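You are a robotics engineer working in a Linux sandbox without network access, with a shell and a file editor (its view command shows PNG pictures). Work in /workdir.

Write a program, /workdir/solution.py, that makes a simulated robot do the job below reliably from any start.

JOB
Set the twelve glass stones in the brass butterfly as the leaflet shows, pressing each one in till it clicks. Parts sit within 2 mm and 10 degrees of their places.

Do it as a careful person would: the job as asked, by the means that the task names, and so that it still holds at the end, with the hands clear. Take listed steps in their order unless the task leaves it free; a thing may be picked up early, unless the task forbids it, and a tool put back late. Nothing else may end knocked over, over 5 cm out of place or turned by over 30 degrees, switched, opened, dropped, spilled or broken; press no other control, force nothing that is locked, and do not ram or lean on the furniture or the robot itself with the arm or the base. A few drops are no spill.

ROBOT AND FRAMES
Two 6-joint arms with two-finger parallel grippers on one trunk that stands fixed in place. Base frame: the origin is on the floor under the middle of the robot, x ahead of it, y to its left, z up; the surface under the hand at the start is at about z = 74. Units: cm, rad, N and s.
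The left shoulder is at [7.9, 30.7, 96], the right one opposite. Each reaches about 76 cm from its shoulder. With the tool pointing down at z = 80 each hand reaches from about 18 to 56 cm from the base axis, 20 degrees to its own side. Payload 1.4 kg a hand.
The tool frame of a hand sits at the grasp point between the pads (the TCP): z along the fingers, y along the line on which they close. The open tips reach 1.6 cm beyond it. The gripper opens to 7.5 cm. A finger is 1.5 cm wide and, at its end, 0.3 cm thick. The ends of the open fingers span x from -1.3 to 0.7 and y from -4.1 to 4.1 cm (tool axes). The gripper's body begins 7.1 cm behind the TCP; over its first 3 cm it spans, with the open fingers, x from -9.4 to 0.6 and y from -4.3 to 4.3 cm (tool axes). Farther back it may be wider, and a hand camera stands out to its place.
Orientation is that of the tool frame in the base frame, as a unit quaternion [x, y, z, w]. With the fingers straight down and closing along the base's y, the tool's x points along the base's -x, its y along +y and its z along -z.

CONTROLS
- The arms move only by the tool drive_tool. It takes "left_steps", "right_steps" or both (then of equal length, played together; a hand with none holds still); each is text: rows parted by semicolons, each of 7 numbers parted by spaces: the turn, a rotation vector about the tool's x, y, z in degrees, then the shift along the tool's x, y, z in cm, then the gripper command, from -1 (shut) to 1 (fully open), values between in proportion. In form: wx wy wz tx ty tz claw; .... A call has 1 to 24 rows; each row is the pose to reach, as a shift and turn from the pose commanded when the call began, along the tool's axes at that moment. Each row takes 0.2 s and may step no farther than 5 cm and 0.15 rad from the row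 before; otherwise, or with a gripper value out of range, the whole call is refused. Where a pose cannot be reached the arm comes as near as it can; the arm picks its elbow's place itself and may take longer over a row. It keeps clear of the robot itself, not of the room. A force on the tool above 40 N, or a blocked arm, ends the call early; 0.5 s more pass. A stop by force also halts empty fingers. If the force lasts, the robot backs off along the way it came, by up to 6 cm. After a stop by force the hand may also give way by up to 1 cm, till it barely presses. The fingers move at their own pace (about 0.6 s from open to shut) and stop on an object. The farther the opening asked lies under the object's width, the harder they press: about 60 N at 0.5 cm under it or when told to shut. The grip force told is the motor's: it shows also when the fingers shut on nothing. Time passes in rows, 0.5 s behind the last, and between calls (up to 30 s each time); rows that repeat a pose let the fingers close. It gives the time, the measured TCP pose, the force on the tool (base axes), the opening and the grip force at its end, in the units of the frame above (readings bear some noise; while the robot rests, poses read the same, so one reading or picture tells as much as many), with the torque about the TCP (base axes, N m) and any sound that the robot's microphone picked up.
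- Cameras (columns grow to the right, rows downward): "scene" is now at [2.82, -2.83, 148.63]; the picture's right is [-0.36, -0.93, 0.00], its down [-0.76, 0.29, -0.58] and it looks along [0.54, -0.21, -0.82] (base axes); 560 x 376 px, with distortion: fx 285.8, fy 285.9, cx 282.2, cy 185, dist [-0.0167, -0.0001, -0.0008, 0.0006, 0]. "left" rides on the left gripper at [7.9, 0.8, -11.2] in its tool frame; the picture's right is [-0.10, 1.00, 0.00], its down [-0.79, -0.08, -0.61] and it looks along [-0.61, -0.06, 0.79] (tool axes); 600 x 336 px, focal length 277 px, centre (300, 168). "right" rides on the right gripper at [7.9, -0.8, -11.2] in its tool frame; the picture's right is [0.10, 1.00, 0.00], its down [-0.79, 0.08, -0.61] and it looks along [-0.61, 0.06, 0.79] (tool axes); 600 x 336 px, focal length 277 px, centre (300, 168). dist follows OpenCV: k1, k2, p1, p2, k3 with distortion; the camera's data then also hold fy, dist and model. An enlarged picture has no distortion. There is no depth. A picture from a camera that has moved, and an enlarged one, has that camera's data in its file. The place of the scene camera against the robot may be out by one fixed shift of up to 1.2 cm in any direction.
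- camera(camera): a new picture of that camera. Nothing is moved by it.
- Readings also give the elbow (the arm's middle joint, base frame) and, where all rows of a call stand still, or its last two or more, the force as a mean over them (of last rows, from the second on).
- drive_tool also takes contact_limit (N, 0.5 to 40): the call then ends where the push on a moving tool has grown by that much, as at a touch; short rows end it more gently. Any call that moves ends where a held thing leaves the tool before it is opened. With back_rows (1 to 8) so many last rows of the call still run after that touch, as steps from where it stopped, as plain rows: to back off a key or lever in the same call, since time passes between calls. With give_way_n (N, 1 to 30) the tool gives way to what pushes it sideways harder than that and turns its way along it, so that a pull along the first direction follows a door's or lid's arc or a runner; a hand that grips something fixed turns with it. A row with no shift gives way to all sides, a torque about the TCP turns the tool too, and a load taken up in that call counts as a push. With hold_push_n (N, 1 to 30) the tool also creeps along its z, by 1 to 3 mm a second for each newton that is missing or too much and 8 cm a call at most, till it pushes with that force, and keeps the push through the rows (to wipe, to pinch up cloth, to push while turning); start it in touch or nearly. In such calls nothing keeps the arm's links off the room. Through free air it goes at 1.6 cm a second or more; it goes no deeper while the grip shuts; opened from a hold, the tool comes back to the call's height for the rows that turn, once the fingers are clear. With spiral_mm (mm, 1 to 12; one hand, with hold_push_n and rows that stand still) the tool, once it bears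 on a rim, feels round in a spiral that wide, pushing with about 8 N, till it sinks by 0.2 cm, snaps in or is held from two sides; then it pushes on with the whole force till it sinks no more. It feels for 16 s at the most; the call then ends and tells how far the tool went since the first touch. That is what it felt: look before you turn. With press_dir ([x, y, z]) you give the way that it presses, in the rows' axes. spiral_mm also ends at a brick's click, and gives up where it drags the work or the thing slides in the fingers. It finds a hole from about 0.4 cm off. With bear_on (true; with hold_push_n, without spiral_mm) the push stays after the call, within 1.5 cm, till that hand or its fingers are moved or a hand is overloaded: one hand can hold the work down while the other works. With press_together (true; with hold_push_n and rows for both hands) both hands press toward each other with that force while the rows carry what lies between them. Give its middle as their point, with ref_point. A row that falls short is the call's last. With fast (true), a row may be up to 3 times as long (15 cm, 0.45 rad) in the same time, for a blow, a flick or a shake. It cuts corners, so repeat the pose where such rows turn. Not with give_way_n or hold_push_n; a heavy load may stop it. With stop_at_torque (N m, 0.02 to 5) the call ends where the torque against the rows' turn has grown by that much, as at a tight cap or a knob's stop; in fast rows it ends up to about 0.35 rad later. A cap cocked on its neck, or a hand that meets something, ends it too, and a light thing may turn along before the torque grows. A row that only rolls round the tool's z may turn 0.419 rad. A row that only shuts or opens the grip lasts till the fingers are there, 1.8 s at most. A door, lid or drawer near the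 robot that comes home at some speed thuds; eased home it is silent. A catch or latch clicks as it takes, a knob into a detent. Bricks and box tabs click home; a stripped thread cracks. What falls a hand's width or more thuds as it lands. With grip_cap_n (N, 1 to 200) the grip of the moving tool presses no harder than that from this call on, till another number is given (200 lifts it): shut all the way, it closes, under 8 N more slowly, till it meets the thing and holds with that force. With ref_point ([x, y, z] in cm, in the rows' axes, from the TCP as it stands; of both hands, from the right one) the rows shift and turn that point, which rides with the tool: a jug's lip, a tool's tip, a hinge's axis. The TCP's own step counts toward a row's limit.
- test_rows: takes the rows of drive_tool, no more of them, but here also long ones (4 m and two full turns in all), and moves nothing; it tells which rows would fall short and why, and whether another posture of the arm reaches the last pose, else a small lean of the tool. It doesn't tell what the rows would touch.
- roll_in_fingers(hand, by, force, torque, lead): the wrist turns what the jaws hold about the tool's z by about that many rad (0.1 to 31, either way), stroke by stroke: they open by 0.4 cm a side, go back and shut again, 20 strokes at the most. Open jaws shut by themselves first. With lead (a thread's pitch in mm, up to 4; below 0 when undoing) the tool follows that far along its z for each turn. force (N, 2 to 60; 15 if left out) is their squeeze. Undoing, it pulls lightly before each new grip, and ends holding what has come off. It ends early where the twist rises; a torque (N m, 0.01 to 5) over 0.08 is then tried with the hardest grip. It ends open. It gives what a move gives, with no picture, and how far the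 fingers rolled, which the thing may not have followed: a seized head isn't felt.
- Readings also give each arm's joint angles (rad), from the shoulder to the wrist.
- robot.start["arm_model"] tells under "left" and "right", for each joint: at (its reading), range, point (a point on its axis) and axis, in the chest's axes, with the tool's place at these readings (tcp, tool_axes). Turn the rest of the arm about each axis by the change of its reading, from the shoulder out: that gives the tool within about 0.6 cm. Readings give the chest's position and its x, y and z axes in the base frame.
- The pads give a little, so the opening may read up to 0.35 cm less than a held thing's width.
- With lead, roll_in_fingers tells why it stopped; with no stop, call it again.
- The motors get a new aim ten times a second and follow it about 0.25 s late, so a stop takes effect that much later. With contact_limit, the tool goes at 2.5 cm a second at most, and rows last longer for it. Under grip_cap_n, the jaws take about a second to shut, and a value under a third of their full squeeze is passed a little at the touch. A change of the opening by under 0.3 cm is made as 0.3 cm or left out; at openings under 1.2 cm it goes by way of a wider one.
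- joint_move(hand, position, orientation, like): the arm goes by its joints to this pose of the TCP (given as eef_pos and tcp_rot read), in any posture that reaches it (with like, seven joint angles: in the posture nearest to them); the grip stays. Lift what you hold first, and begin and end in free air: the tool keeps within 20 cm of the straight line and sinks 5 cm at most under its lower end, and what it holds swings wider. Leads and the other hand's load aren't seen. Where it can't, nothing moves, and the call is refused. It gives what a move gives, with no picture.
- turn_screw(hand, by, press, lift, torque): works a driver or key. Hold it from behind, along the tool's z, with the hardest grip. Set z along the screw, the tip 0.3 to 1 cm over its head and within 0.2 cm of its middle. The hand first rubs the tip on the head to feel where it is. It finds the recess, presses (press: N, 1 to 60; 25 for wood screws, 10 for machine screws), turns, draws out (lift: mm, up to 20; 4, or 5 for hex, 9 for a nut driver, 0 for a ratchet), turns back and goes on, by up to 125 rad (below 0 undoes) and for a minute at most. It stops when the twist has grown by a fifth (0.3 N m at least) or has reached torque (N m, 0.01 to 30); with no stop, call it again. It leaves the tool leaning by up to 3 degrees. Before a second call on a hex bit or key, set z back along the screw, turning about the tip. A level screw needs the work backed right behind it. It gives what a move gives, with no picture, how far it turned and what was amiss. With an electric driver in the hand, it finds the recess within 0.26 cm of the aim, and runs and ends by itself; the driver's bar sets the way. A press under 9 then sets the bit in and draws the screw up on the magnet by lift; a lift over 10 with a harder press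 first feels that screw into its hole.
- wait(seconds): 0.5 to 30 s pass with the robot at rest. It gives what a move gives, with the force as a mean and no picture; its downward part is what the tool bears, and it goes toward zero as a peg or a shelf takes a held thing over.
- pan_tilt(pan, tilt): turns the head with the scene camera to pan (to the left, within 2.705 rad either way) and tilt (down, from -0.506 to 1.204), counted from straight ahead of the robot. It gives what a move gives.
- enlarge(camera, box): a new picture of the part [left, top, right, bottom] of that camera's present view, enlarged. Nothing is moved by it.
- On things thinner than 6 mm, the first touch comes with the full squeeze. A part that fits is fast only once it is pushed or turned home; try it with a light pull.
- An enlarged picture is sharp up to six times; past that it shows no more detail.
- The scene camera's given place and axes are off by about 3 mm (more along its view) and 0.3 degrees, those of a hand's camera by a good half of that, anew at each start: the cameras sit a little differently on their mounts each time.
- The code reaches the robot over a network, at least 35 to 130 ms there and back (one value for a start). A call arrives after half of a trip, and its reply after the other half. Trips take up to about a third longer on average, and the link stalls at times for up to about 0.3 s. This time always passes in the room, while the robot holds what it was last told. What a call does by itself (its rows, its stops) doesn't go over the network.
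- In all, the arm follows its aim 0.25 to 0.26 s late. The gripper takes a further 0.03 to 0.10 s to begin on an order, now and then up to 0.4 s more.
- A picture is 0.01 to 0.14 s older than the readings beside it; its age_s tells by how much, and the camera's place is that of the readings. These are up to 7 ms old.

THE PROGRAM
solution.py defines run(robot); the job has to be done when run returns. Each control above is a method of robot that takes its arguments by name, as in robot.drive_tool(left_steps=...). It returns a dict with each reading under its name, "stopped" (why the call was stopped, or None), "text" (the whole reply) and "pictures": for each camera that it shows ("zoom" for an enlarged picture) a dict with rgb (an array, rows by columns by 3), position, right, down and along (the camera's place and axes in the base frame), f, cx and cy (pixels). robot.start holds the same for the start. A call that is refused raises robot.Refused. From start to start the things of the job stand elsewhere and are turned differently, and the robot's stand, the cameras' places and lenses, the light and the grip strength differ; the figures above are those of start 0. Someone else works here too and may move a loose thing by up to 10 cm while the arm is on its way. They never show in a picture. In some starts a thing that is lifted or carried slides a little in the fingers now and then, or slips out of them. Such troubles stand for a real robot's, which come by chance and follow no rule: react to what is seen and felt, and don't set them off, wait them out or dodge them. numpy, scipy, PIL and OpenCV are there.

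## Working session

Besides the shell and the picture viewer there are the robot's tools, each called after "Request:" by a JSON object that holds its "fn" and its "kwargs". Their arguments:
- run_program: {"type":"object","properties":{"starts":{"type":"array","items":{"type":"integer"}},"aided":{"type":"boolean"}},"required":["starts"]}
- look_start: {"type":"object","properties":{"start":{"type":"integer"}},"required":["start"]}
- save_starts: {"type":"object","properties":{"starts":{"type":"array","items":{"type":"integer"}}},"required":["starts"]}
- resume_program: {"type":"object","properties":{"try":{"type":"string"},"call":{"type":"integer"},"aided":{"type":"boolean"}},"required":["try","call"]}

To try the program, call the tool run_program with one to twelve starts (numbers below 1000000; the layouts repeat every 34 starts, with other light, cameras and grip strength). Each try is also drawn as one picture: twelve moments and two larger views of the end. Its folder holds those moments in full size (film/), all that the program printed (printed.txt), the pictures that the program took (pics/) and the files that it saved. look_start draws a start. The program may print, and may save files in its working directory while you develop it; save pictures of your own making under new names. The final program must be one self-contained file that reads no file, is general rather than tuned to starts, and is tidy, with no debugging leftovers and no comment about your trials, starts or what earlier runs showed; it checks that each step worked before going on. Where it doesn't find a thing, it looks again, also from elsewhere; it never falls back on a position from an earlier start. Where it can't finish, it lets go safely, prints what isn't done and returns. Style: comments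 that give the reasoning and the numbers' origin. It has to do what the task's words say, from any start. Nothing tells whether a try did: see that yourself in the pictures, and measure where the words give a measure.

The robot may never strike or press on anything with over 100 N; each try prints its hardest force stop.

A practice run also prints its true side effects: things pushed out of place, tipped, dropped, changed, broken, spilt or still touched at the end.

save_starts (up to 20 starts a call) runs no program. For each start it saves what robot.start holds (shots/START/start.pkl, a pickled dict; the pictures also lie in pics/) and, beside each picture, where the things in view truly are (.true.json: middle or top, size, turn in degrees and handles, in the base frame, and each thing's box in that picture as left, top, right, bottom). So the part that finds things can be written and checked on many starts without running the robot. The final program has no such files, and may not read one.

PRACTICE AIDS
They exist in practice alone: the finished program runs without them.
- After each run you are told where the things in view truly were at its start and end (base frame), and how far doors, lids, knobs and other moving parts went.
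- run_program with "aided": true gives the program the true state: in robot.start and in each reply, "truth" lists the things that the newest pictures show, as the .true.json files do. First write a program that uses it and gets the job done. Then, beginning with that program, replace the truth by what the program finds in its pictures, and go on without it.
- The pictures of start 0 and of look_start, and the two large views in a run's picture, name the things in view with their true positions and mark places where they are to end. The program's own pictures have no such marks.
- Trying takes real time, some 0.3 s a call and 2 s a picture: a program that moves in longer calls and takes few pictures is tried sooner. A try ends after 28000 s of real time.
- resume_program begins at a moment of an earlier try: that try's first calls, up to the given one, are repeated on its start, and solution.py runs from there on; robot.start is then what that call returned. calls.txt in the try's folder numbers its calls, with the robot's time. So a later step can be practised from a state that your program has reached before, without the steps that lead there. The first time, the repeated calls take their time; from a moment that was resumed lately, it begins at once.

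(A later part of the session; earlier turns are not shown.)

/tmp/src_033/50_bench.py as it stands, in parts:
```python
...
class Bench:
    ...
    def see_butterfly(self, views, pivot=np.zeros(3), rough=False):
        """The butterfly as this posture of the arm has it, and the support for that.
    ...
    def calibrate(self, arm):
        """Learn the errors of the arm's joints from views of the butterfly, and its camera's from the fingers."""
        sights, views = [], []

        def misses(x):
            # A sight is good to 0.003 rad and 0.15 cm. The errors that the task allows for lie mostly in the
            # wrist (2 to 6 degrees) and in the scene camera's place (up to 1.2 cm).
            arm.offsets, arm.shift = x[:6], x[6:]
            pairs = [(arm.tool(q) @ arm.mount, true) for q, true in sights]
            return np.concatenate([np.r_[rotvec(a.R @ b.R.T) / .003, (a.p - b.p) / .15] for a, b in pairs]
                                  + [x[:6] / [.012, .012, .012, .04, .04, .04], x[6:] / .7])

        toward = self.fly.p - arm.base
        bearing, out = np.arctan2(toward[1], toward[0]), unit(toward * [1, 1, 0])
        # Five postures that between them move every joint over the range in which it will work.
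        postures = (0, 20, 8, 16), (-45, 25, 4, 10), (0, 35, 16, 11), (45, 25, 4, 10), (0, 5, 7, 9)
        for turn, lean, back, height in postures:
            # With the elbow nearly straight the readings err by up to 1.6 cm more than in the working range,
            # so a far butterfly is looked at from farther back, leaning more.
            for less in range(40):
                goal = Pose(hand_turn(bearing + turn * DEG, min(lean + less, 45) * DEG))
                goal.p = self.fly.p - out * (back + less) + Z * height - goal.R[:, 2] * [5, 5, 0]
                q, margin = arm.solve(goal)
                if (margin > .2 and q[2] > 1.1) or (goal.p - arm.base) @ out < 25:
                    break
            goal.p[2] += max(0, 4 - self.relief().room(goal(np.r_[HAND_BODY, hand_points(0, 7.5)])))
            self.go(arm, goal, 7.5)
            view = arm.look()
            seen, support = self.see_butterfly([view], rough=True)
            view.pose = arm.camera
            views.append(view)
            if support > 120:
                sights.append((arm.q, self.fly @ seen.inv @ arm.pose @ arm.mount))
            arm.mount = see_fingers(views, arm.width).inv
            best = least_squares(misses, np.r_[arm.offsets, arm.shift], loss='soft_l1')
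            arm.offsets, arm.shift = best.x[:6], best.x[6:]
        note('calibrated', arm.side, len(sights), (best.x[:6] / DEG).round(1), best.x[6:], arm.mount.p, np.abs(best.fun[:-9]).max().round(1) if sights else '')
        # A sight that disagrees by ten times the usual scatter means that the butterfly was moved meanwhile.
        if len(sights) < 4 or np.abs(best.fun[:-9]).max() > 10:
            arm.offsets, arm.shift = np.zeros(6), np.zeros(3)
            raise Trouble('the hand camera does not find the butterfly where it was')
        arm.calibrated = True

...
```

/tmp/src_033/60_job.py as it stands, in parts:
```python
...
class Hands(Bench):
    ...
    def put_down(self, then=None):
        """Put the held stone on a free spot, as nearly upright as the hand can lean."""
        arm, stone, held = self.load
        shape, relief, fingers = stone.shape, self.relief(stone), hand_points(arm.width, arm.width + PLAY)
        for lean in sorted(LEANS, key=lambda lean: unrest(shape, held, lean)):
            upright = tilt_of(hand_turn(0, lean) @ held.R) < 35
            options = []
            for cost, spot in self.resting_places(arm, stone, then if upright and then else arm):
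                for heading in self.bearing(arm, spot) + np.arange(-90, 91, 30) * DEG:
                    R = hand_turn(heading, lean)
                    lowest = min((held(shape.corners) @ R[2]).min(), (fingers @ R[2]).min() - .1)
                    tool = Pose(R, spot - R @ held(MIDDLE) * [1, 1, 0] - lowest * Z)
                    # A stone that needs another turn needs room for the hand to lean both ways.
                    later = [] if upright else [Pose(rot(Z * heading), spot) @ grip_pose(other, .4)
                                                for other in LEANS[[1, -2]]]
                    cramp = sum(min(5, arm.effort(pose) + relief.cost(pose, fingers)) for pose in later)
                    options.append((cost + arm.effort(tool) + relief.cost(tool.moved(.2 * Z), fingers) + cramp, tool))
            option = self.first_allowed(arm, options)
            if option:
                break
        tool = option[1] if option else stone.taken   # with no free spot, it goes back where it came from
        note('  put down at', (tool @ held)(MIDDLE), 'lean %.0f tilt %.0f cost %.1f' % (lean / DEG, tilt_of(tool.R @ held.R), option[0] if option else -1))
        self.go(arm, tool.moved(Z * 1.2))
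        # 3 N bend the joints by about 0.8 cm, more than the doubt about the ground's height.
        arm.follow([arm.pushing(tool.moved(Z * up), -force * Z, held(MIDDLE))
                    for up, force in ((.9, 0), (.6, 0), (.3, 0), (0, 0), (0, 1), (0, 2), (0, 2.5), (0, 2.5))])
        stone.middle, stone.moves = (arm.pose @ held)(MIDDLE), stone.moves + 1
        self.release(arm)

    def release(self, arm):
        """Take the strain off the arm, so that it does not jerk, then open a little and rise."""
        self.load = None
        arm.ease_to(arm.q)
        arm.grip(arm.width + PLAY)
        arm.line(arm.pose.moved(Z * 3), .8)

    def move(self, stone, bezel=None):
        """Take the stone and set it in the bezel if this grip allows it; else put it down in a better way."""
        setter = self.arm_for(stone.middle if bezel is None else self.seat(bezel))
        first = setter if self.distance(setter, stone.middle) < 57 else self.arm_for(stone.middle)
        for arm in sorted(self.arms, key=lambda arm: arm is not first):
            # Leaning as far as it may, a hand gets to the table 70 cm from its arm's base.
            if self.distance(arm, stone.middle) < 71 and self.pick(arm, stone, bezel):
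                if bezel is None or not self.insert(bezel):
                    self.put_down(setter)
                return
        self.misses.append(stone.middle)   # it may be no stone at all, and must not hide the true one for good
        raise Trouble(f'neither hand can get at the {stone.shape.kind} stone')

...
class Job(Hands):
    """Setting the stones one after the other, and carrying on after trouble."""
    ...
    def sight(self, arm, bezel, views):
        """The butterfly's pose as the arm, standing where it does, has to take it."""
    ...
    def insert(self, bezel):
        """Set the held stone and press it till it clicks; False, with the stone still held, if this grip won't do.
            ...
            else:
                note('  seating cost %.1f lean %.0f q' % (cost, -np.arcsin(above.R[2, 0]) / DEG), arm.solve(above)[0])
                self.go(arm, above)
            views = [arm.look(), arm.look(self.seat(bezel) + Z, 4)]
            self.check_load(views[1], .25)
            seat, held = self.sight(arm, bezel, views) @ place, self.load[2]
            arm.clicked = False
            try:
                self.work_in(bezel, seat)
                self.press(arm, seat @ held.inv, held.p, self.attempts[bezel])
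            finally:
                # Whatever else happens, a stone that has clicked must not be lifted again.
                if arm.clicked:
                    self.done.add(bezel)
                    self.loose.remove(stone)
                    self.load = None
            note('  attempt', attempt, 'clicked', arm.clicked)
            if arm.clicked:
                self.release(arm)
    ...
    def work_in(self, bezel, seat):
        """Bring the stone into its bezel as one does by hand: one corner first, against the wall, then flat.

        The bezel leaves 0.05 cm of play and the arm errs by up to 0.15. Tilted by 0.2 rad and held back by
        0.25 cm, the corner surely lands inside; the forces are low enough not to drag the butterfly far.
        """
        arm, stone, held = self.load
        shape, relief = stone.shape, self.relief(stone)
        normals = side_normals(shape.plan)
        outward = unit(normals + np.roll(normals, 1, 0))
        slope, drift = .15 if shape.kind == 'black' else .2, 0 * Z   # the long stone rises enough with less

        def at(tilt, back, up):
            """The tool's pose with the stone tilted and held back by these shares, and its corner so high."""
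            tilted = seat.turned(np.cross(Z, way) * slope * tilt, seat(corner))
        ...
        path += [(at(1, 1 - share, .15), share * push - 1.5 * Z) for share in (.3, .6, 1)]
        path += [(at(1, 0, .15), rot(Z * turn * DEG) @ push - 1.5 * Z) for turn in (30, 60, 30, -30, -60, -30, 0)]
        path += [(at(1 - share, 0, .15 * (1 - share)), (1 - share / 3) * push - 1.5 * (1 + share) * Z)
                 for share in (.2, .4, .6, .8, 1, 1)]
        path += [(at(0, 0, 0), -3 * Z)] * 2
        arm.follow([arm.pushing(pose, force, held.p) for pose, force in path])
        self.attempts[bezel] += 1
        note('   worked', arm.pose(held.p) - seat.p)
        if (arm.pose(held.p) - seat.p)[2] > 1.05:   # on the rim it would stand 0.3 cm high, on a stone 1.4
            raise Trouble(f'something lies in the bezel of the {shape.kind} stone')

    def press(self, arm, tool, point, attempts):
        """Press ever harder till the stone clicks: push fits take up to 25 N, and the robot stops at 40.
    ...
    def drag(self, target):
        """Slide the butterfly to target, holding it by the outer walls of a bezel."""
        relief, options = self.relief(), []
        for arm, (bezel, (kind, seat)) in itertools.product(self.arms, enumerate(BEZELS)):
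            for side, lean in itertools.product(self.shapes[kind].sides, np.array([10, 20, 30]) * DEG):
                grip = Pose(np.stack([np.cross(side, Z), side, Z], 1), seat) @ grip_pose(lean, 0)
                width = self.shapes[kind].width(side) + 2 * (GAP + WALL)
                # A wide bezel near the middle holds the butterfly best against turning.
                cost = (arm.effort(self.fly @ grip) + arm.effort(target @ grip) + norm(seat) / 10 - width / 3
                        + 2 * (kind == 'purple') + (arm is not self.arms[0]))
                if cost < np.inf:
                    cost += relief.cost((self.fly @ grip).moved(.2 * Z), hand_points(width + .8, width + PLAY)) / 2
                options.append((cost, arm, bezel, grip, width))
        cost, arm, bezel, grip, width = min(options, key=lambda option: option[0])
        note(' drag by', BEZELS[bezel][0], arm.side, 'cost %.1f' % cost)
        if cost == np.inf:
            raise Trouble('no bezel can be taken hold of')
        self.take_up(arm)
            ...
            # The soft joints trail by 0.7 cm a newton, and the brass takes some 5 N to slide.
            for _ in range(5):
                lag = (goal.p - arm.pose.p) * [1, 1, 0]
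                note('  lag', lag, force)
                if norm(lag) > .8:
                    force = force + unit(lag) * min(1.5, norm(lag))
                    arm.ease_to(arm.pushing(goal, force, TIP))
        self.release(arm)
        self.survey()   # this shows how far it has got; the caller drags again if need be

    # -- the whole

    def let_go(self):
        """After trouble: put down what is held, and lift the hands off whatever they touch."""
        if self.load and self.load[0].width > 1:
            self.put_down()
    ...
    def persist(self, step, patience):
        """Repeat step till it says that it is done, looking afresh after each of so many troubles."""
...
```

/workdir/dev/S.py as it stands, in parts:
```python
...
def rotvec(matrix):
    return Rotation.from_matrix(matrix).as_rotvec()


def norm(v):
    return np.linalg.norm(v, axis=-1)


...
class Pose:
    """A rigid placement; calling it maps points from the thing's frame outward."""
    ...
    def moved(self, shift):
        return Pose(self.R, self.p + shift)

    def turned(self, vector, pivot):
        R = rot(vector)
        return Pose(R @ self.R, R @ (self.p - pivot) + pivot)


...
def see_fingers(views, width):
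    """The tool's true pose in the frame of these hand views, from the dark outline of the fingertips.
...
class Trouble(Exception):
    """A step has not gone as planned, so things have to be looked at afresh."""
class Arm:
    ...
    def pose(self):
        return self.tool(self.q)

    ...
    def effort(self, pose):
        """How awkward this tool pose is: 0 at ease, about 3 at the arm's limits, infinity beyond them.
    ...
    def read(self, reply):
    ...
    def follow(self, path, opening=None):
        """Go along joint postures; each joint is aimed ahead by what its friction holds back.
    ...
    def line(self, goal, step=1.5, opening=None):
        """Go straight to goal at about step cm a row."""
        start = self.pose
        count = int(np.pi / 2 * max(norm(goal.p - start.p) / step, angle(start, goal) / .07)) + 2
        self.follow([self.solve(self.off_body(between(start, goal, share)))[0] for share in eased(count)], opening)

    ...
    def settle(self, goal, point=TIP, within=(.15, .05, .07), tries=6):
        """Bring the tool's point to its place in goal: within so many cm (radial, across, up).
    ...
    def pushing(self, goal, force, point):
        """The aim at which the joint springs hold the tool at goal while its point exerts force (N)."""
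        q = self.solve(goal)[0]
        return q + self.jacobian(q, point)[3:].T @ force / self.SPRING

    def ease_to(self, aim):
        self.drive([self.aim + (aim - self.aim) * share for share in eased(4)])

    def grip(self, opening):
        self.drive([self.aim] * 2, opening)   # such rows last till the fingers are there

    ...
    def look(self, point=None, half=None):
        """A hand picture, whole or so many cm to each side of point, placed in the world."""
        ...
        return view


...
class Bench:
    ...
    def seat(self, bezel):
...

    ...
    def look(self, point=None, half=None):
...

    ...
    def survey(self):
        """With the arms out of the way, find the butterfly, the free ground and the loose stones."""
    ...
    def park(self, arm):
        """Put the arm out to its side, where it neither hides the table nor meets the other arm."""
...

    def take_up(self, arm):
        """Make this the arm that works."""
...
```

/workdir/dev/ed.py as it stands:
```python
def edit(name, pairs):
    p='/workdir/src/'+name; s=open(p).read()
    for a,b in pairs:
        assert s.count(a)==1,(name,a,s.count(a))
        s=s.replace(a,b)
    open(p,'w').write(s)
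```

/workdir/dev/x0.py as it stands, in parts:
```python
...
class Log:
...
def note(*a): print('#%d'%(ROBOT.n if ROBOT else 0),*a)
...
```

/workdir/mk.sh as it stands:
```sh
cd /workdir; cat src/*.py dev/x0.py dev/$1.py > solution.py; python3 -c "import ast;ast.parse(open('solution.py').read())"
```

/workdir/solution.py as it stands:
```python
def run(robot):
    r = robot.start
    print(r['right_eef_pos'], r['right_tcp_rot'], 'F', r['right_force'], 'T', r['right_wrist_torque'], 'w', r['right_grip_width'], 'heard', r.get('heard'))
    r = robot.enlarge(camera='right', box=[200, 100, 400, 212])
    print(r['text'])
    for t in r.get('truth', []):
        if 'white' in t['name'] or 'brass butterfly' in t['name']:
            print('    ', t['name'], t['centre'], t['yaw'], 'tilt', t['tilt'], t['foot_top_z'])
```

View /workdir/v/a.png

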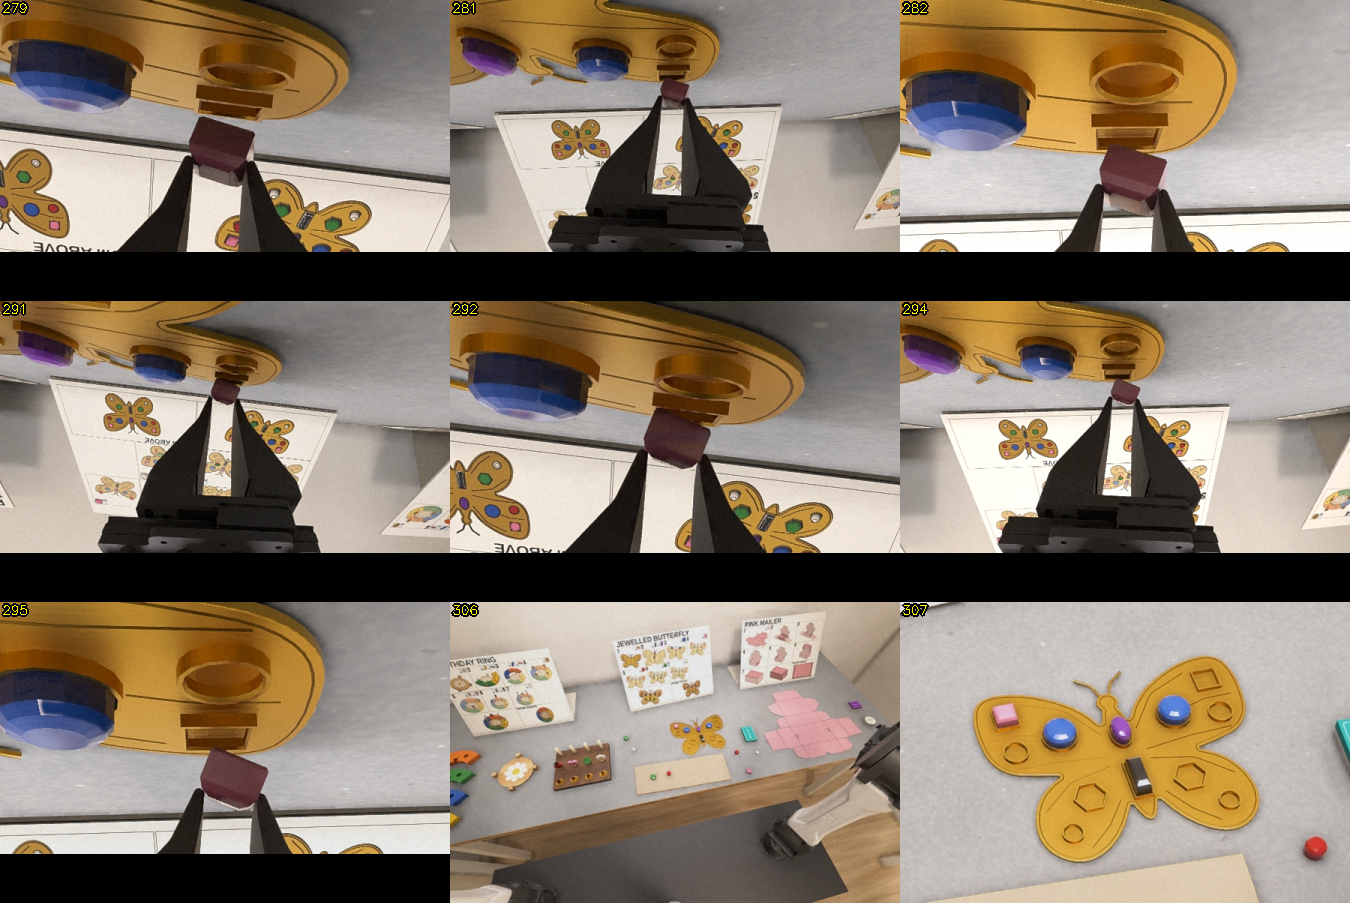

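```bash
cd /workdir && python3 - <<'EOF'
import sys
sys.path.insert(0,'dev')
from ed import edit
edit('60_job.py', [("""                self.work_in(bezel, seat)
                self.press(arm, seat @ held.inv, held.p, self.attempts[bezel])
            finally:""","""                inside = self.work_in(bezel, seat)
                self.press(arm, seat @ held.inv, held.p, self.attempts[bezel])
                if inside and not arm.clicked:
                    # Half pressed in, a stone sits so tight that lifting it would take the butterfly along.
                    self.release(arm)
                    self.thumb(arm, bezel)
            finally:"""),
("""                self.release(arm)
                return True
        raise Trouble(f'the {shape.kind} stone does not click in')
""","""                self.release(arm)
                return True
            if inside:
                break
        raise Trouble(f'the {shape.kind} stone does not click in')
"""),
('''        """Bring the stone into its bezel as one does by hand: one corner first, against the wall, then flat.

        The bezel leaves 0.05 cm of play and the arm errs by up to 0.15. Tilted by 0.2 rad and held back by
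        0.25 cm, the corner surely lands inside; the forces are low enough not to drag the butterfly far.
''','''        """Bring the stone into its bezel as one does by hand: one corner first, against the wall, then flat.

        The bezel leaves 0.05 cm of play and the arm errs by up to 0.15. Tilted by 0.2 rad and held back by
        0.25 cm, the corner surely lands inside; the forces are low enough not to drag the butterfly far.
        True if the stone has gone in.
'''),
("""        if (arm.pose(held.p) - seat.p)[2] > 1.05:   # on the rim it would stand 0.3 cm high, on a stone 1.4
            raise Trouble(f'something lies in the bezel of the {shape.kind} stone')
""","""        # Till it is pressed it stands 0.1 cm high in the bezel, 0.4 on the rim and 1.5 on another stone.
        height = (arm.pose(held.p) - seat.p)[2]
        if height > 1.05:
            raise Trouble(f'something lies in the bezel of the {shape.kind} stone')
        return height < .3
"""),
("""        arm.ease_to(arm.q)

    def set_stone(self, bezel):""","""        arm.ease_to(arm.q)

    def thumb(self, arm, bezel):
        \"\"\"From just above a stone in its bezel, press on its crown; shut fingertips cannot land on the rim.\"\"\"
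        arm.grip(0)
        fly, R = self.sight(arm, bezel, [arm.look(), arm.look(self.seat(bezel), 4)]), arm.pose.R
        tip = min((TIP, TIP - 1.2 * X), key=lambda corner: R[2] @ corner)
        tool = Pose(R, fly(BEZELS[bezel][1] + Z * TALL) - R @ tip)
        arm.line(tool.moved(.4 * Z), .4)
        arm.settle(tool.moved(.4 * Z), tip)
        arm.follow([arm.pushing(tool.moved(Z * up), -force * Z, tip)
                    for up, force in ((.2, 0), (0, 1), (0, 2), (0, 3), (0, 3))])
        note('  THUMB', arm.pose(tip) - tool(tip))
        self.press(arm, tool, tip, self.attempts[bezel])

    def set_stone(self, bezel):"""),
("""                # A wide bezel near the middle holds the butterfly best against turning.
                cost = (arm.effort(self.fly @ grip) + arm.effort(target @ grip) + norm(seat) / 10 - width / 3
                        + 2 * (kind == 'purple') + (arm is not self.arms[0]))""",
"""                # A wide bezel near the middle holds the butterfly best against turning; an empty one is safest.
                cost = (arm.effort(self.fly @ grip) + arm.effort(target @ grip) + norm(seat) / 10 - width / 3
                        + 2 * (kind == 'purple') + 2 * (bezel in self.done) + (arm is not self.arms[0]))"""),
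("""        self.survey()   # this shows how far it has got; the caller drags again if need be
""","""        self.survey()   # this shows how far it has got; the caller drags again if need be
        if bezel in self.done:   # the fingers may have pulled at the stone in it
            self.go(arm, (self.fly @ grip).moved(3 * Z))
            self.thumb(arm, bezel)
            self.release(arm)
            self.park(arm)
""")])
EOF
cat > dev/x10.py <<'EOF'
def run(robot):
    global ROBOT
    import traceback
    robot.start['pictures']={c:robot.camera(camera=c)['pictures'][c] for c in ('left','right')}
    ROBOT=robot=Log(robot); job=Job(robot); arm=job.arms[0]; arm.opening=0; R=arm.pose.R
    def show(tag):
        robot.enlarge(camera='right',box=[200,100,400,212])
        print(tag,[(t['name'][:14],t['centre'],t['tilt']) for t in robot.truth if 'white' in t['name'] or 'brass butt' in t['name']])
    try:
        job.release(arm); show('released'); arm.lost=True; job.arms[1].parked=True
        job.done=set(range(11)); job.survey(); job.take_up(arm); job.attempts[11]=1
        job.go(arm,Pose(R,job.seat(11)+Z*3.4-R@TIP),2.3)
        arm.clicked=False; job.thumb(arm,11); print('clicked',arm.clicked); show('pressed'); job.release(arm); show('end')
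        job.done.add(11); job.loose=[]; job.attempts[0]=1
        job.home=job.fly.turned(-Z*12*DEG,job.fly.p).moved([6,-2,0]); print(job.persist(job.put_back,4))
        job.look()
        print([(t['name'][:14],t['centre'],t['tilt']) for t in robot.truth if 'stone' in t['name'] or 'brass butt' in t['name']])
    except Exception: traceback.print_exc(file=__import__('sys').stdout)
EOF
sh mk.sh x10
```

```text
(no output)
```

Request:
{"fn": "resume_program", "kwargs": {"try": "033_start119", "call": 605, "aided": true}}

```text
start 119: the program ran to its end; ended at 1033 s after 36 calls; force stops 0; side effects: none; picture: runs/041_start119/film.png
truly, at the start (base frame, cm): brass butterfly middle [55.9, -7.1, 74.3], turned -95.0 degrees; oval purple stone middle [35.0, -34.6, 74.7], turned -155.0 degrees; long black stone middle [53.3, -14.7, 75.0], turned 139.0 degrees; large round blue stone middle [52.9, 12.8, 74.7], turned 160.0 degrees; large round blue stone middle [60.2, -27.3, 74.7], turned 10.0 degrees; square pink stone middle [46.9, -11.5, 75.0], turned -30.0 degrees; square pink stone middle [40.3, -6.7, 75.5], turned -16.0 degrees; medium round red stone middle [45.9, -7.8, 74.9], turned 37.0 degrees; medium round red stone middle [27.4, -3.3, 74.7], turned -168.0 degrees; six-sided green stone middle [42.4, -2.6, 74.7], turned -147.0 degrees; six-sided green stone middle [56.7, -5.2, 75.0], turned 161.0 degrees; small round white stone middle [27.2, -10.7, 74.7], turned -100.0 degrees; small round white stone middle [36.5, -4.3, 75.5], turned -77.0 degrees; brass candle holder middle [38.7, 22.5, 75.6], turned -90.0 degrees; daisy figure middle [44.7, 22.5, 77.1], turned -90.0 degrees; brass candle holder middle [38.7, 27.8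, 75.6], turned -90.0 degrees
truly, at the end (base frame, cm): brass butterfly middle [52.5, -5.3, 74.3], turned -81.0 degrees; oval purple stone middle [54.6, -5.0, 75.0], turned -81.0 degrees; long black stone middle [49.7, -5.8, 75.0], turned 98.0 degrees; large round blue stone middle [54.8, 0.3, 75.0], turned 143.0 degrees; large round blue stone middle [56.4, -10.0, 75.0], turned 32.0 degrees; square pink stone middle [60.0, -13.6, 75.1], turned -82.0 degrees; square pink stone middle [57.2, 4.8, 75.1], turned 7.0 degrees; medium round red stone middle [53.4, 4.2, 75.0], turned -38.0 degrees; medium round red stone middle [56.2, -14.2, 75.0], turned 75.0 degrees; six-sided green stone middle [49.5, -10.2, 75.0], turned -83.0 degrees; six-sided green stone middle [48.2, -1.5, 75.1], turned 159.0 degrees; small round white stone middle [46.8, -13.1, 75.0], turned 143.0 degrees; small round white stone middle [44.8, 0.4, 75.0], turned -83.0 degrees; beige bead board middle [34.8, -8.0, 74.4], turned -90.0 degrees; daisy figure middle [44.7, 22.5, 77.1], turned -90.0 degrees; cream candle middle [50.7, 22.5, 77.9], turned -90.0 degrees
truly, parts that move: pink mailer left front ear turns from 90 (shut) to 0 (open) degrees: -0 at the start, -0 to -0 on the way, -0 at the end; pink mailer front wall turns from 90 (shut) to 0 (open) degrees: 0 at the start, 0 to 0 on the way, 0 at the end; pink mailer left outer wall turns from 90 (shut) to 0 (open) degrees: -0 at the start, -0 to -0 on the way, -0 at the end; pink mailer left wall top turns from 90 (shut) to 0 (open) degrees: -0 at the start, -0 to -0 on the way, -0 at the end
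released [('brass butterfl', [52.5, -5.3, 74.3], 0), ('small round wh', [46.8, -13.1, 75.0], 0), ('small round wh', [44.8, 0.4, 75.0], 0)]
#12 butterfly 0.68 834 [52.66 -5.36 73.41] -81.17134013309798
#22   stone white [ 47.17 -13.17] 0.9
#24 butterfly 0.7 832 [52.66 -5.35 73.41] -81.17749617125631
#34 calibrated right 5 [ 0.2  0.1  0.3  5.3 -1.  -2.5] [ 2.35  0.02 -1.27] [-0.06  0.1  -0.04] 46.3
Traceback (most recent call last):
  File "solution.py", line 1987, in run
    job.done=set(range(11)); job.survey(); job.take_up(arm); job.attempts[11]=1
                                           ~~~~~~~~~~~^^^^^
  File "solution.py", line 1294, in take_up
    self.calibrate(arm)
    ~~~~~~~~~~~~~~^^^^^
  File "solution.py", line 1237, in calibrate
    raise Trouble('the hand camera does not find the butterfly where it was')
<run_path>.Trouble: the hand camera does not find the butterfly where it was
```

```bash
cd /workdir && python3 - <<'EOF'
s=open('dev/x10.py').read()
s=s.replace("job.survey(); job.take_up(arm); job.attempts[11]=1","""job.attempts[11]=1
        old=job.see_butterfly
        def sb(*a,**k):
            f,n=old(*a,**k)
            if k.get('rough'): print('   rough',int(n),f.p-job.fly.p,(rotvec(f.R@job.fly.R.T)/DEG).round(1))
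            return f,n
        job.see_butterfly=sb
        print(job.persist(lambda: job.take_up(arm) or True,4))""")
open('dev/x10.py','w').write(s)
EOF
sh mk.sh x10
```

```text
(no output)
```

Request:
{"fn": "resume_program", "kwargs": {"try": "033_start119", "call": 605, "aided": true}}

```text
start 119: the program ran to its end; ended at 1293 s after 242 calls; force stops 0; side effects: none; picture: runs/042_start119/film.png
truly, at the start (base frame, cm): brass butterfly middle [55.9, -7.1, 74.3], turned -95.0 degrees; oval purple stone middle [35.0, -34.6, 74.7], turned -155.0 degrees; long black stone middle [53.3, -14.7, 75.0], turned 139.0 degrees; large round blue stone middle [52.9, 12.8, 74.7], turned 160.0 degrees; large round blue stone middle [60.2, -27.3, 74.7], turned 10.0 degrees; square pink stone middle [46.9, -11.5, 75.0], turned -30.0 degrees; square pink stone middle [40.3, -6.7, 75.5], turned -16.0 degrees; medium round red stone middle [45.9, -7.8, 74.9], turned 37.0 degrees; medium round red stone middle [27.4, -3.3, 74.7], turned -168.0 degrees; six-sided green stone middle [42.4, -2.6, 74.7], turned -147.0 degrees; six-sided green stone middle [56.7, -5.2, 75.0], turned 161.0 degrees; small round white stone middle [27.2, -10.7, 74.7], turned -100.0 degrees; small round white stone middle [36.5, -4.3, 75.5], turned -77.0 degrees; brass candle holder middle [38.7, 22.5, 75.6], turned -90.0 degrees; daisy figure middle [44.7, 22.5, 77.1], turned -90.0 degrees; brass candle holder middle [38.7, 27.8, 75.6], turned -90.0 degrees
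truly, at the end (base frame, cm): brass butterfly middle [52.5, -5.3, 74.3], turned -82.0 degrees; oval purple stone middle [54.6, -5.0, 75.0], turned -82.0 degrees; long black stone middle [49.7, -5.7, 75.0], turned 98.0 degrees; large round blue stone middle [54.9, 0.3, 75.0], turned 143.0 degrees; large round blue stone middle [56.3, -10.0, 75.0], turned 31.0 degrees; square pink stone middle [59.9, -13.6, 75.1], turned -82.0 degrees; square pink stone middle [57.2, 4.8, 75.1], turned 6.0 degrees; medium round red stone middle [53.5, 4.3, 75.0], turned -39.0 degrees; medium round red stone middle [56.1, -14.1, 75.0], turned 75.0 degrees; six-sided green stone middle [49.5, -10.1, 75.0], turned -83.0 degrees; six-sided green stone middle [48.3, -1.4, 75.1], turned 159.0 degrees; small round white stone middle [46.8, -13.0, 75.0], turned 143.0 degrees; small round white stone middle [44.8, 0.5, 75.0], turned -83.0 degrees; beige bead board middle [34.8, -8.0, 74.4], turned -90.0 degrees; daisy figure middle [44.7, 22.5, 77.1], turned -90.0 degrees; cream candle middle [50.7, 22.5, 77.9], turned -90.0 degrees
truly, parts that move: pink mailer left front ear turns from 90 (shut) to 0 (open) degrees: -0 at the start, -0 to -0 on the way, -0 at the end; pink mailer front wall turns from 90 (shut) to 0 (open) degrees: 0 at the start, 0 to 0 on the way, 0 at the end; pink mailer left outer wall turns from 90 (shut) to 0 (open) degrees: -0 at the start, -0 to -0 on the way, -0 at the end; pink mailer left wall top turns from 90 (shut) to 0 (open) degrees: -0 at the start, -0 to -0 on the way, -0 at the end; pink mailer left inner wall turns from 90 (shut) to 0 (open) degrees: -0 at the start, -0 to -0 on the way, -0 at the end
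1  -0.04] 48.6
Looking afresh: the hand camera does not find the butterfly where it was.
#165 butterfly 0.7 832 [52.66 -5.29 73.41] -81.59960296745031
#175 off home [-6.06  2.19 -0.  ]
#175  drag by green right cost 2.7
#177 butterfly 0.7 830 [52.66 -5.28 73.41] -81.59922271757243
   rough 255 [0.69 2.17 1.59] [-5.3  5.7 -2.6]
   rough 734 [-0.96  0.56 -0.97] [11.4 -8.2 -0.1]
   rough 561 [ 0.13 -1.37  1.58] [ 0.7 -3.6  0.2]
   rough 561 [ 0.01 -0.22 -0.18] [ 0.4 -0.7  0.1]
   rough 693 [-0.04  0.08 -0.12] [-0.  -0.1  0.3]
#187 calibrated right 5 [ 0.1  0.1  0.3  5.3 -1.  -2.6] [ 2.33  0.04 -1.28] [-0.05  0.1  -0.04] 56.2
Looking afresh: the hand camera does not find the butterfly where it was.
#191 butterfly 0.7 832 [52.66 -5.29 73.41] -81.59968673474164
#201 off home [-6.06  2.19 -0.  ]
#201  drag by green right cost 2.7
#203 butterfly 0.7 832 [52.66 -5.28 73.41] -81.5982016929217
   rough 387 [0.63 2.12 2.29] [-0.3 -0.1 -2.6]
   rough 695 [-0.46  0.05 -0.36] [ 5.2 -3.3  0.3]
   rough 533 [-0.15  0.09  1.52] [ 2.4 -2.7  0.5]
   rough 565 [ 0.06 -0.24 -0.13] [ 0.5 -0.7  0.1]
   rough 704 [ 0.    0.06 -0.06] [ 0.  -0.1  0.3]
#213 calibrated right 5 [ 0.1  0.1  0.2  5.3 -1.  -2.5] [ 2.34  0.03 -1.3 ] [-0.05  0.1  -0.04] 26.8
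Looking afresh: the hand camera does not find the butterfly where it was.
#217 butterfly 0.7 831 [52.66 -5.29 73.41] -81.60099772370347
#227 off home [-6.06  2.19 -0.  ]
#227  drag by green right cost 2.7
#229 butterfly 0.7 831 [52.66 -5.28 73.41] -81.59925511070861
   rough 260 [0.69 2.12 1.62] [-5.2  5.5 -2.7]
   rough 727 [-0.99  0.59 -0.99] [11.2 -8.   0.1]
   rough 538 [ 0.19 -1.24  1.74] [ 0.9 -3.8  0.3]
   rough 561 [ 0.04 -0.25 -0.15] [ 0.4 -0.8  0.2]
   rough 703 [-0.03  0.09 -0.07] [-0.  -0.1  0.3]
#239 calibrated right 5 [ 0.2  0.1  0.3  5.3 -1.  -2.5] [ 2.34  0.03 -1.25] [-0.05  0.1  -0.04] 55.5
Looking afresh: the hand camera does not find the butterfly where it was.
False
[('brass butterfl', [52.5, -5.3, 74.3], 0), ('oval purple st', [54.6, -5.0, 75.0], 0), ('long black sto', [49.7, -5.7, 75.0], 0), ('large round bl', [54.9, 0.3, 75.0], 0), ('large round bl', [56.3, -10.0, 75.0], 0), ('square pink st', [59.9, -13.6, 75.1], 0), ('square pink st', [57.2, 4.8, 75.1], 0), ('medium round r', [53.5, 4.3, 75.0], 0), ('medium round r', [56.1, -14.1, 75.0], 0), ('six-sided gree', [49.5, -10.1, 75.0], 0), ('six-sided gree', [48.3, -1.4, 75.1], 0), ('small round wh', [46.8, -13.0, 75.0], 0), ('small round wh', [44.8, 0.5, 75.0], 0)]
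```

```bash
cd /workdir && python3 - <<'EOF'
import sys
sys.path.insert(0,'dev')
from ed import edit
edit('50_bench.py', [("""        sights, views = [], []

        def misses(x):""","""        views, joints, sights = [], [], {}

        def misses(x):"""),
("""for q, true in sights]""","""for q, true in sights.values()]"""),
("""x[6:] / .7])

        toward""","""x[6:] / .7])

        def learn(k):
            \"\"\"Take in the k-th view, setting out from what is known so far; gives the sights' worst disagreement.\"\"\"
            view, hand = copy.copy(views[k]), arm.tool(joints[k]) @ arm.mount
            view.pose = hand @ arm.camera
            seen, support = self.see_butterfly([view], rough=True)
            sights.pop(k, None)
            if support > 120:
                sights[k] = joints[k], self.fly @ seen.inv @ hand
            best = least_squares(misses, np.r_[arm.offsets, arm.shift], loss='soft_l1')
            arm.offsets, arm.shift = best.x[:6], best.x[6:]
            return np.abs(best.fun[:-len(best.x)]).max(initial=0)

        toward"""),
("""            view = arm.look()
            seen, support = self.see_butterfly([view], rough=True)
            view.pose = arm.camera
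            views.append(view)
            if support > 120:
                sights.append((arm.q, self.fly @ seen.inv @ arm.pose @ arm.mount))
            arm.mount = see_fingers(views, arm.width).inv
            best = least_squares(misses, np.r_[arm.offsets, arm.shift], loss='soft_l1')
            arm.offsets, arm.shift = best.x[:6], best.x[6:]
        note('calibrated', arm.side, len(sights), (best.x[:6] / DEG).round(1), best.x[6:], arm.mount.p, np.abs(best.fun[:-9]).max().round(1) if sights else '')
        # A sight that disagrees by ten times the usual scatter means that the butterfly was moved meanwhile.
        if len(sights) < 4 or np.abs(best.fun[:-9]).max() > 10:""","""            views.append(arm.look())
            joints.append(arm.q)
            views[-1].pose = arm.camera
            arm.mount = see_fingers(views, arm.width).inv
            learn(len(views) - 1)
        # The first fits set out from far off and may have gone astray, so all views are gone over again.
        for k in range(len(views)):
            worst = learn(k)
        note('calibrated', arm.side, len(sights), (arm.offsets / DEG).round(1), arm.shift, arm.mount.p, worst.round(1))
        # A sight that disagrees by ten times the usual scatter means that the butterfly was moved meanwhile.
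        if len(sights) < 4 or worst > 10:""")])
EOF
sh mk.sh x10; grep -h calibrated runs/032*/printed.txt runs/025*/printed.txt | cut -c1-130
```

```text
#29 calibrated right 5 [ 0.1  0.1  0.3 -1.3 -0.5 -0.8] [-0.76 -0.28 -0.6 ] [ 0.04 -0.07  0.2 ] 1.5
#281 calibrated left 5 [ 0.2  0.2  0.5 -1.3 -0.4 -5. ] [-0.75  0.28 -0.51] [-0.22 -0.09  0.06] 0.8
#27 calibrated right 5 [-0.   0.1  0.2  2.6 -0.1  0.2] [ 2.23  0.92 -0.41] [ 0.15 -0.05 -0.11] 1.4
#28 calibrated right 5 [-0.3  0.3  0.4  5.1 -1.  -2.4] [ 1.81  0.22 -0.85] [ 0.22 -0.07 -0.12] 1.6
#262 calibrated left 5 [-0.4  0.3  0.4  3.7 -0.7  0.8] [ 1.64  0.43 -0.73] [ 0.05  0.15 -0.19] 0.8
#29 calibrated right 5 [-0.1  0.   0.3  0.2  0.1  2.7] [ 0.08  0.73 -0.85] [-0.04  0.01  0.1 ] 1.7
#29 calibrated left 5 [ 0.1  0.4  0.4  4.2  0.1 -0.5] [ 0.99 -0.13 -0.45] [-0.15  0.39  0.17] 1.3
#86 calibrated right 5 [-0.6  0.1  0.4  0.   1.7 -3. ] [-0.69 -0.43 -0.25] [-0.06 -0.07  0.35] 1.6
#646 calibrated left 5 [ 0.2  0.3  0.4  4.3  0.1 -0.6] [ 1.   -0.19 -0.48] [-0.15  0.38  0.16] 1.1
#757 calibrated left 5 [ 0.1  0.2  0.5  4.2  0.1 -0.6] [ 1.02 -0.14 -0.46] [-0.15  0.38  0.17] 1.4
#820 calibrated right 5 [-0.7  0.1  0.3  0.1  1.7 -3. ] [-0.72 -0.36 -0.3 ] [-0.05 -0.07  0.32] 1.3
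#29 calibrated right 5 [-0.4  0.3  0.4  3.6  1.1  3.1] [ 2.8  -0.02 -0.65] [-0.5   0.17  0.66] 1.8
#481 calibrated left 5 [ 0.5  0.1  0.1 -3.1 -0.8 -0.4] [-0.33  0.75 -0.71] [ 0.01 -0.05  0.07] 1.0
#30 calibrated right 5 [-0.   0.1  0.3 -1.7  0.1 -3.3] [-0.68 -0.25 -0.59] [ 0.05 -0.09  0.12] 1.3
#249 calibrated left 5 [ 0.4  0.5  0.3  1.2 -0.1 -2. ] [ 0.07 -0.22 -0.85] [-0.02  0.03  0.13] 1.3
#27 calibrated right 5 [ 0.6 -0.3  0.4 -0.7 -1.8  4.1] [-1.46 -0.53 -0.21] [0.05 0.02 0.17] 1.5
#332 calibrated left 5 [-0.5  0.1  0.2  0.2  2.6  1.7] [-1.4  -0.51 -0.3 ] [-0.25  0.1   0.44] 1.1
#28 calibrated right 5 [-0.1  0.1  0.1 -1.  -1.2 -0.5] [ 0.16  0.73 -1.04] [ 0.23  0.17 -0.09] 1.3
#29 calibrated right 5 [-0.1  0.1  0.2 -0.5 -0.9  0.9] [-0.38  0.54 -0.44] [ 0.24  0.01 -0.36] 1.3
#203 calibrated left 5 [-0.4  0.2  0.4  2.7  1.4 -4.6] [ 1.09  0.51 -0.46] [ 0.15  0.13 -0.06] 1.7
#28 calibrated right 5 [-0.2  0.2  0.3 -1.5  0.4  1. ] [-0.37  0.47 -0.33] [0.02 0.13 0.22] 1.0
#30 calibrated right 5 [ 0.1 -0.1  0.2 -0.5 -1.7 -2.8] [-0.06 -0.55 -0.74] [-0.01 -0.16 -0.05] 1.8
#29 calibrated right 5 [-0.3 -0.1  0.3  0.3  0.1  2.7] [ 0.26  0.1  -1.26] [ 0.19  0.29 -0.19] 1.3
#29 calibrated right 5 [-0.3 -0.   0.3 -1.4  0.2  3.1] [-1.34 -0.05 -0.35] [-0.08 -0.14  0.11] 1.7
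#28 calibrated right 5 [-0.6 -0.2  0.2  2.2  1.4 -1.6] [ 0.04  0.4  -0.32] [ 0.34 -0.07 -0.36] 1.9
#451 calibrated left 5 [-0.1 -0.1  0.4  1.7 -0.1 -2.8] [ 0.14  1.08 -0.27] [ 0.09 -0.24 -0.04] 1.9
#28 calibrated right 5 [ 0.2  0.   0.2 -1.2 -0.5 -0.9] [ 0.57 -0.26 -0.09] [-0.33  0.13 -0.05] 1.1
#332 calibrated left 5 [ 0.5  0.2  0.2 -0.9 -0.5 -5. ] [0.46 0.16 0.04] [0.15 0.05 0.07] 1.3
```

Request:
{"fn": "resume_program", "kwargs": {"try": "033_start119", "call": 605, "aided": true}}

```text
start 119: the program ran to its end; ended at 1131 s after 101 calls; force stops 0; side effects: none; picture: runs/043_start119/film.png
truly, at the start (base frame, cm): brass butterfly middle [55.9, -7.1, 74.3], turned -95.0 degrees; oval purple stone middle [35.0, -34.6, 74.7], turned -155.0 degrees; long black stone middle [53.3, -14.7, 75.0], turned 139.0 degrees; large round blue stone middle [52.9, 12.8, 74.7], turned 160.0 degrees; large round blue stone middle [60.2, -27.3, 74.7], turned 10.0 degrees; square pink stone middle [46.9, -11.5, 75.0], turned -30.0 degrees; square pink stone middle [40.3, -6.7, 75.5], turned -16.0 degrees; medium round red stone middle [45.9, -7.8, 74.9], turned 37.0 degrees; medium round red stone middle [27.4, -3.3, 74.7], turned -168.0 degrees; six-sided green stone middle [42.4, -2.6, 74.7], turned -147.0 degrees; six-sided green stone middle [56.7, -5.2, 75.0], turned 161.0 degrees; small round white stone middle [27.2, -10.7, 74.7], turned -100.0 degrees; small round white stone middle [36.5, -4.3, 75.5], turned -77.0 degrees; brass candle holder middle [38.7, 22.5, 75.6], turned -90.0 degrees; daisy figure middle [44.7, 22.5, 77.1], turned -90.0 degrees; brass candle holder middle [38.7, 27.8, 75.6], turned -90.0 degrees
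truly, at the end (base frame, cm): brass butterfly middle [57.0, -6.8, 74.3], turned -91.0 degrees; oval purple stone middle [59.2, -6.8, 75.0], turned -91.0 degrees; long black stone middle [54.2, -6.7, 75.0], turned 88.0 degrees; large round blue stone middle [60.3, -1.7, 75.0], turned 133.0 degrees; large round blue stone middle [60.0, -12.1, 75.0], turned 21.0 degrees; square pink stone middle [62.9, -16.2, 75.1], turned -92.0 degrees; square pink stone middle [63.4, 2.4, 75.1], turned -3.0 degrees; medium round red stone middle [59.6, 2.5, 75.0], turned -48.0 degrees; medium round red stone middle [59.1, -16.1, 75.0], turned 65.0 degrees; six-sided green stone middle [53.3, -11.1, 75.0], turned -93.0 degrees; six-sided green stone middle [53.5, -2.3, 75.1], turned 149.0 degrees; small round white stone middle [50.1, -13.4, 75.0], turned 133.0 degrees; small round white stone middle [50.5, 0.2, 75.0], turned -93.0 degrees; pink mailer left front ear middle [31.5, -57.8, 74.1], turned to -0.0 degrees (shut 90.0, open 0.0); pink mailer front wall middle [31.4, -68.0, 74.1], turned to 0.0 degrees (shut 90.0, open 0.0); pink mailer left wall top middle [39.7, -53.0, 74.1], turned to -0.0 degrees (shut 90.0, open 0.0)
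truly, parts that move: pink mailer left front ear turns from 90 (shut) to 0 (open) degrees: -0 at the start, -0 to -0 on the way, -0 at the end; pink mailer front wall turns from 90 (shut) to 0 (open) degrees: 0 at the start, 0 to 0 on the way, 0 at the end; pink mailer left outer wall turns from 90 (shut) to 0 (open) degrees: -0 at the start, -0 to -0 on the way, -0 at the end; pink mailer left wall top turns from 90 (shut) to 0 (open) degrees: -0 at the start, -0 to -0 on the way, -0 at the end; pink mailer left inner wall turns from 90 (shut) to 0 (open) degrees: -0 at the start, -0 to -0 on the way, -0 at the end
  0.2]
   rough 547 [-0.12 -0.17  1.48] [ 2.  -2.8  0.2]
   rough 560 [ 0.05 -0.14 -0.09] [ 0.6 -0.7  0.1]
   rough 703 [ 0.02  0.08 -0.05] [-0.  -0.2  0.3]
   rough 725 [-0.18  0.07 -0.1 ] [ 0.  -0.   0.3]
   rough 697 [-0.1   0.04  0.02] [0.  0.1 0.1]
   rough 548 [ 0.12 -0.17  0.11] [-0.   0.1 -0.4]
   rough 560 [-0.01 -0.09 -0.03] [ 0.3 -0.  -0.2]
   rough 703 [0.09 0.06 0.01] [-0.1 -0.1  0.1]
#34 calibrated right 5 [ 0.2  0.2  0.4  5.1 -1.1 -2.3] [ 2.39  0.07 -1.06] [-0.06  0.1  -0.03] 2.5
True
#39   sight 779 [-0.1   0.08 -0.13] [ 0.  -0.  -0.1]
#42    settled 2 [-0.12  0.04 -0.07] yaw -0.1
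#43   THUMB [-0.15 -0.   -0.06]
#44    press 10 False [-0.4, 0.2, 9.9] [-0.25 -0.01 -0.28]
#45    press 16 False [-0.5, -0.3, 16.3] [-0.48 -0.13 -0.52]
#46    press 22 False [0.0, 0.5, 21.2] [-0.71 -0.12 -0.76]
clicked False
pressed [('brass butterfl', [52.5, -5.3, 74.3], 0), ('small round wh', [46.8, -13.1, 75.0], 0), ('small round wh', [44.8, 0.4, 75.0], 0)]
end [('brass butterfl', [52.5, -5.3, 74.3], 0), ('small round wh', [46.8, -13.1, 75.0], 0), ('small round wh', [44.8, 0.4, 75.0], 0)]
#52 off home [-6.  2.  0.]
#52  drag by black right cost 2.6
#56   sight 610 [ 0.16  0.01 -0.06] [ 0.2 -0.2  0.1]
#58    settled 1 [-0.03 -0.05  0.07] yaw -0.2
#60   width 3.81 of 3.84
#61   lag [ 2.19 -0.94 -0.  ] [-0.  -0.  -1.5]
#62   lag [ 1.54 -0.76 -0.  ] [ 1.38 -0.59 -1.5 ]
#63   lag [ 1.06 -0.5  -0.  ] [ 2.72 -1.26 -1.5 ]
#64   lag [ 0.24 -0.05 -0.  ] [ 3.78 -1.76 -1.5 ]
#64   lag [ 0.24 -0.05 -0.  ] [ 3.78 -1.76 -1.5 ]
#71 butterfly 0.7 811 [57.23 -6.77 73.41] -91.32452830336982
#87   sight 665 [0.57 0.05 0.09] [ 0.1 -0.6 -0.1]
#88    settled 0 [0.08 0.   0.01] yaw -0.1
#89   THUMB [-0.11 -0.01 -0.08]
#90    press 10 False [-2.9, -0.7, 11.7] [-0.16 -0.19 -0.37]
#91    press 16 False [2.5, 0.6, 16.9] [-0.25 -0.21 -0.55]
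#92    press 22 False [-1.0, -0.8, 22.1] [-0.43 -0.31 -0.84]
#98 off home [-0.78  0.55  0.  ]
True
[('brass butterfl', [57.0, -6.8, 74.3], 0), ('oval purple st', [59.2, -6.8, 75.0], 0), ('long black sto', [54.2, -6.7, 75.0], 0), ('large round bl', [60.3, -1.7, 75.0], 0), ('large round bl', [60.0, -12.1, 75.0], 0), ('square pink st', [62.9, -16.2, 75.1], 0), ('square pink st', [63.4, 2.4, 75.1], 0), ('medium round r', [59.6, 2.5, 75.0], 0), ('medium round r', [59.1, -16.1, 75.0], 0), ('six-sided gree', [53.3, -11.1, 75.0], 0), ('six-sided gree', [53.5, -2.3, 75.1], 0), ('small round wh', [50.1, -13.4, 75.0], 0), ('small round wh', [50.5, 0.2, 75.0], 0)]
```

```bash
cd /workdir && cut -c1-200 runs/043_start119/printed.txt | head -70
```

```text
released [('brass butterfl', [52.5, -5.3, 74.3], 0), ('small round wh', [46.8, -13.1, 75.0], 0), ('small round wh', [44.8, 0.4, 75.0], 0)]
#12 butterfly 0.68 833 [52.66 -5.36 73.41] -81.17125740227986
#22   stone white [ 47.17 -13.17] 0.9
#24 butterfly 0.7 832 [52.66 -5.35 73.41] -81.17750759444209
   rough 370 [0.68 2.16 2.23] [-0.7  0.5 -2.5]
   rough 697 [-0.52 -0.   -0.46] [ 5.6 -3.8  0.2]
   rough 547 [-0.12 -0.17  1.48] [ 2.  -2.8  0.2]
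   rough 560 [ 0.05 -0.14 -0.09] [ 0.6 -0.7  0.1]
   rough 703 [ 0.02  0.08 -0.05] [-0.  -0.2  0.3]
   rough 725 [-0.18  0.07 -0.1 ] [ 0.  -0.   0.3]
   rough 697 [-0.1   0.04  0.02] [0.  0.1 0.1]
   rough 548 [ 0.12 -0.17  0.11] [-0.   0.1 -0.4]
   rough 560 [-0.01 -0.09 -0.03] [ 0.3 -0.  -0.2]
   rough 703 [0.09 0.06 0.01] [-0.1 -0.1  0.1]
#34 calibrated right 5 [ 0.2  0.2  0.4  5.1 -1.1 -2.3] [ 2.39  0.07 -1.06] [-0.06  0.1  -0.03] 2.5
True
#39   sight 779 [-0.1   0.08 -0.13] [ 0.  -0.  -0.1]
#42    settled 2 [-0.12  0.04 -0.07] yaw -0.1
#43   THUMB [-0.15 -0.   -0.06]
#44    press 10 False [-0.4, 0.2, 9.9] [-0.25 -0.01 -0.28]
#45    press 16 False [-0.5, -0.3, 16.3] [-0.48 -0.13 -0.52]
#46    press 22 False [0.0, 0.5, 21.2] [-0.71 -0.12 -0.76]
clicked False
pressed [('brass butterfl', [52.5, -5.3, 74.3], 0), ('small round wh', [46.8, -13.1, 75.0], 0), ('small round wh', [44.8, 0.4, 75.0], 0)]
end [('brass butterfl', [52.5, -5.3, 74.3], 0), ('small round wh', [46.8, -13.1, 75.0], 0), ('small round wh', [44.8, 0.4, 75.0], 0)]
#52 off home [-6.  2.  0.]
#52  drag by black right cost 2.6
#56   sight 610 [ 0.16  0.01 -0.06] [ 0.2 -0.2  0.1]
#58    settled 1 [-0.03 -0.05  0.07] yaw -0.2
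#60   width 3.81 of 3.84
#61   lag [ 2.19 -0.94 -0.  ] [-0.  -0.  -1.5]
#62   lag [ 1.54 -0.76 -0.  ] [ 1.38 -0.59 -1.5 ]
#63   lag [ 1.06 -0.5  -0.  ] [ 2.72 -1.26 -1.5 ]
#64   lag [ 0.24 -0.05 -0.  ] [ 3.78 -1.76 -1.5 ]
#64   lag [ 0.24 -0.05 -0.  ] [ 3.78 -1.76 -1.5 ]
#71 butterfly 0.7 811 [57.23 -6.77 73.41] -91.32452830336982
#87   sight 665 [0.57 0.05 0.09] [ 0.1 -0.6 -0.1]
#88    settled 0 [0.08 0.   0.01] yaw -0.1
#89   THUMB [-0.11 -0.01 -0.08]
#90    press 10 False [-2.9, -0.7, 11.7] [-0.16 -0.19 -0.37]
#91    press 16 False [2.5, 0.6, 16.9] [-0.25 -0.21 -0.55]
#92    press 22 False [-1.0, -0.8, 22.1] [-0.43 -0.31 -0.84]
#98 off home [-0.78  0.55  0.  ]
True
[('brass butterfl', [57.0, -6.8, 74.3], 0), ('oval purple st', [59.2, -6.8, 75.0], 0), ('long black sto', [54.2, -6.7, 75.0], 0), ('large round bl', [60.3, -1.7, 75.0], 0), ('large round bl', [60.0, -
```

```bash
cd /workdir; cat > solution.py <<'EOF'
import numpy as np
from scipy.spatial.transform import Rotation
def run(robot):
    def show(r, tag):
        p = robot.enlarge(camera='right', box=[200, 100, 400, 212])
        print(tag, r['right_eef_pos'][2], 'Fz', r['right_force'][2], r.get('heard'), p.get('heard'),
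              [(t['centre'][2], t['tilt']) for t in p.get('truth', []) if ('white' in t['name'] and t['centre'][1] < -8) or 'brass butterfly' in t['name']])
    show(robot.start, 'start')
    show(robot.wait(seconds=1), 'wait')
    R = Rotation.from_quat(robot.start['right_tcp_rot']).as_matrix()
    up = R.T @ [0, 0, 1.]
    for i in range(7):
        r = robot.drive_tool(right_steps=';'.join('0 0 0 %.3f %.3f %.3f -1' % (*(up * 1.3 * s),) for s in (.25, .5, .75, 1)))
        show(r, 'up %d' % i)
EOF
```

```text
(no output)
```

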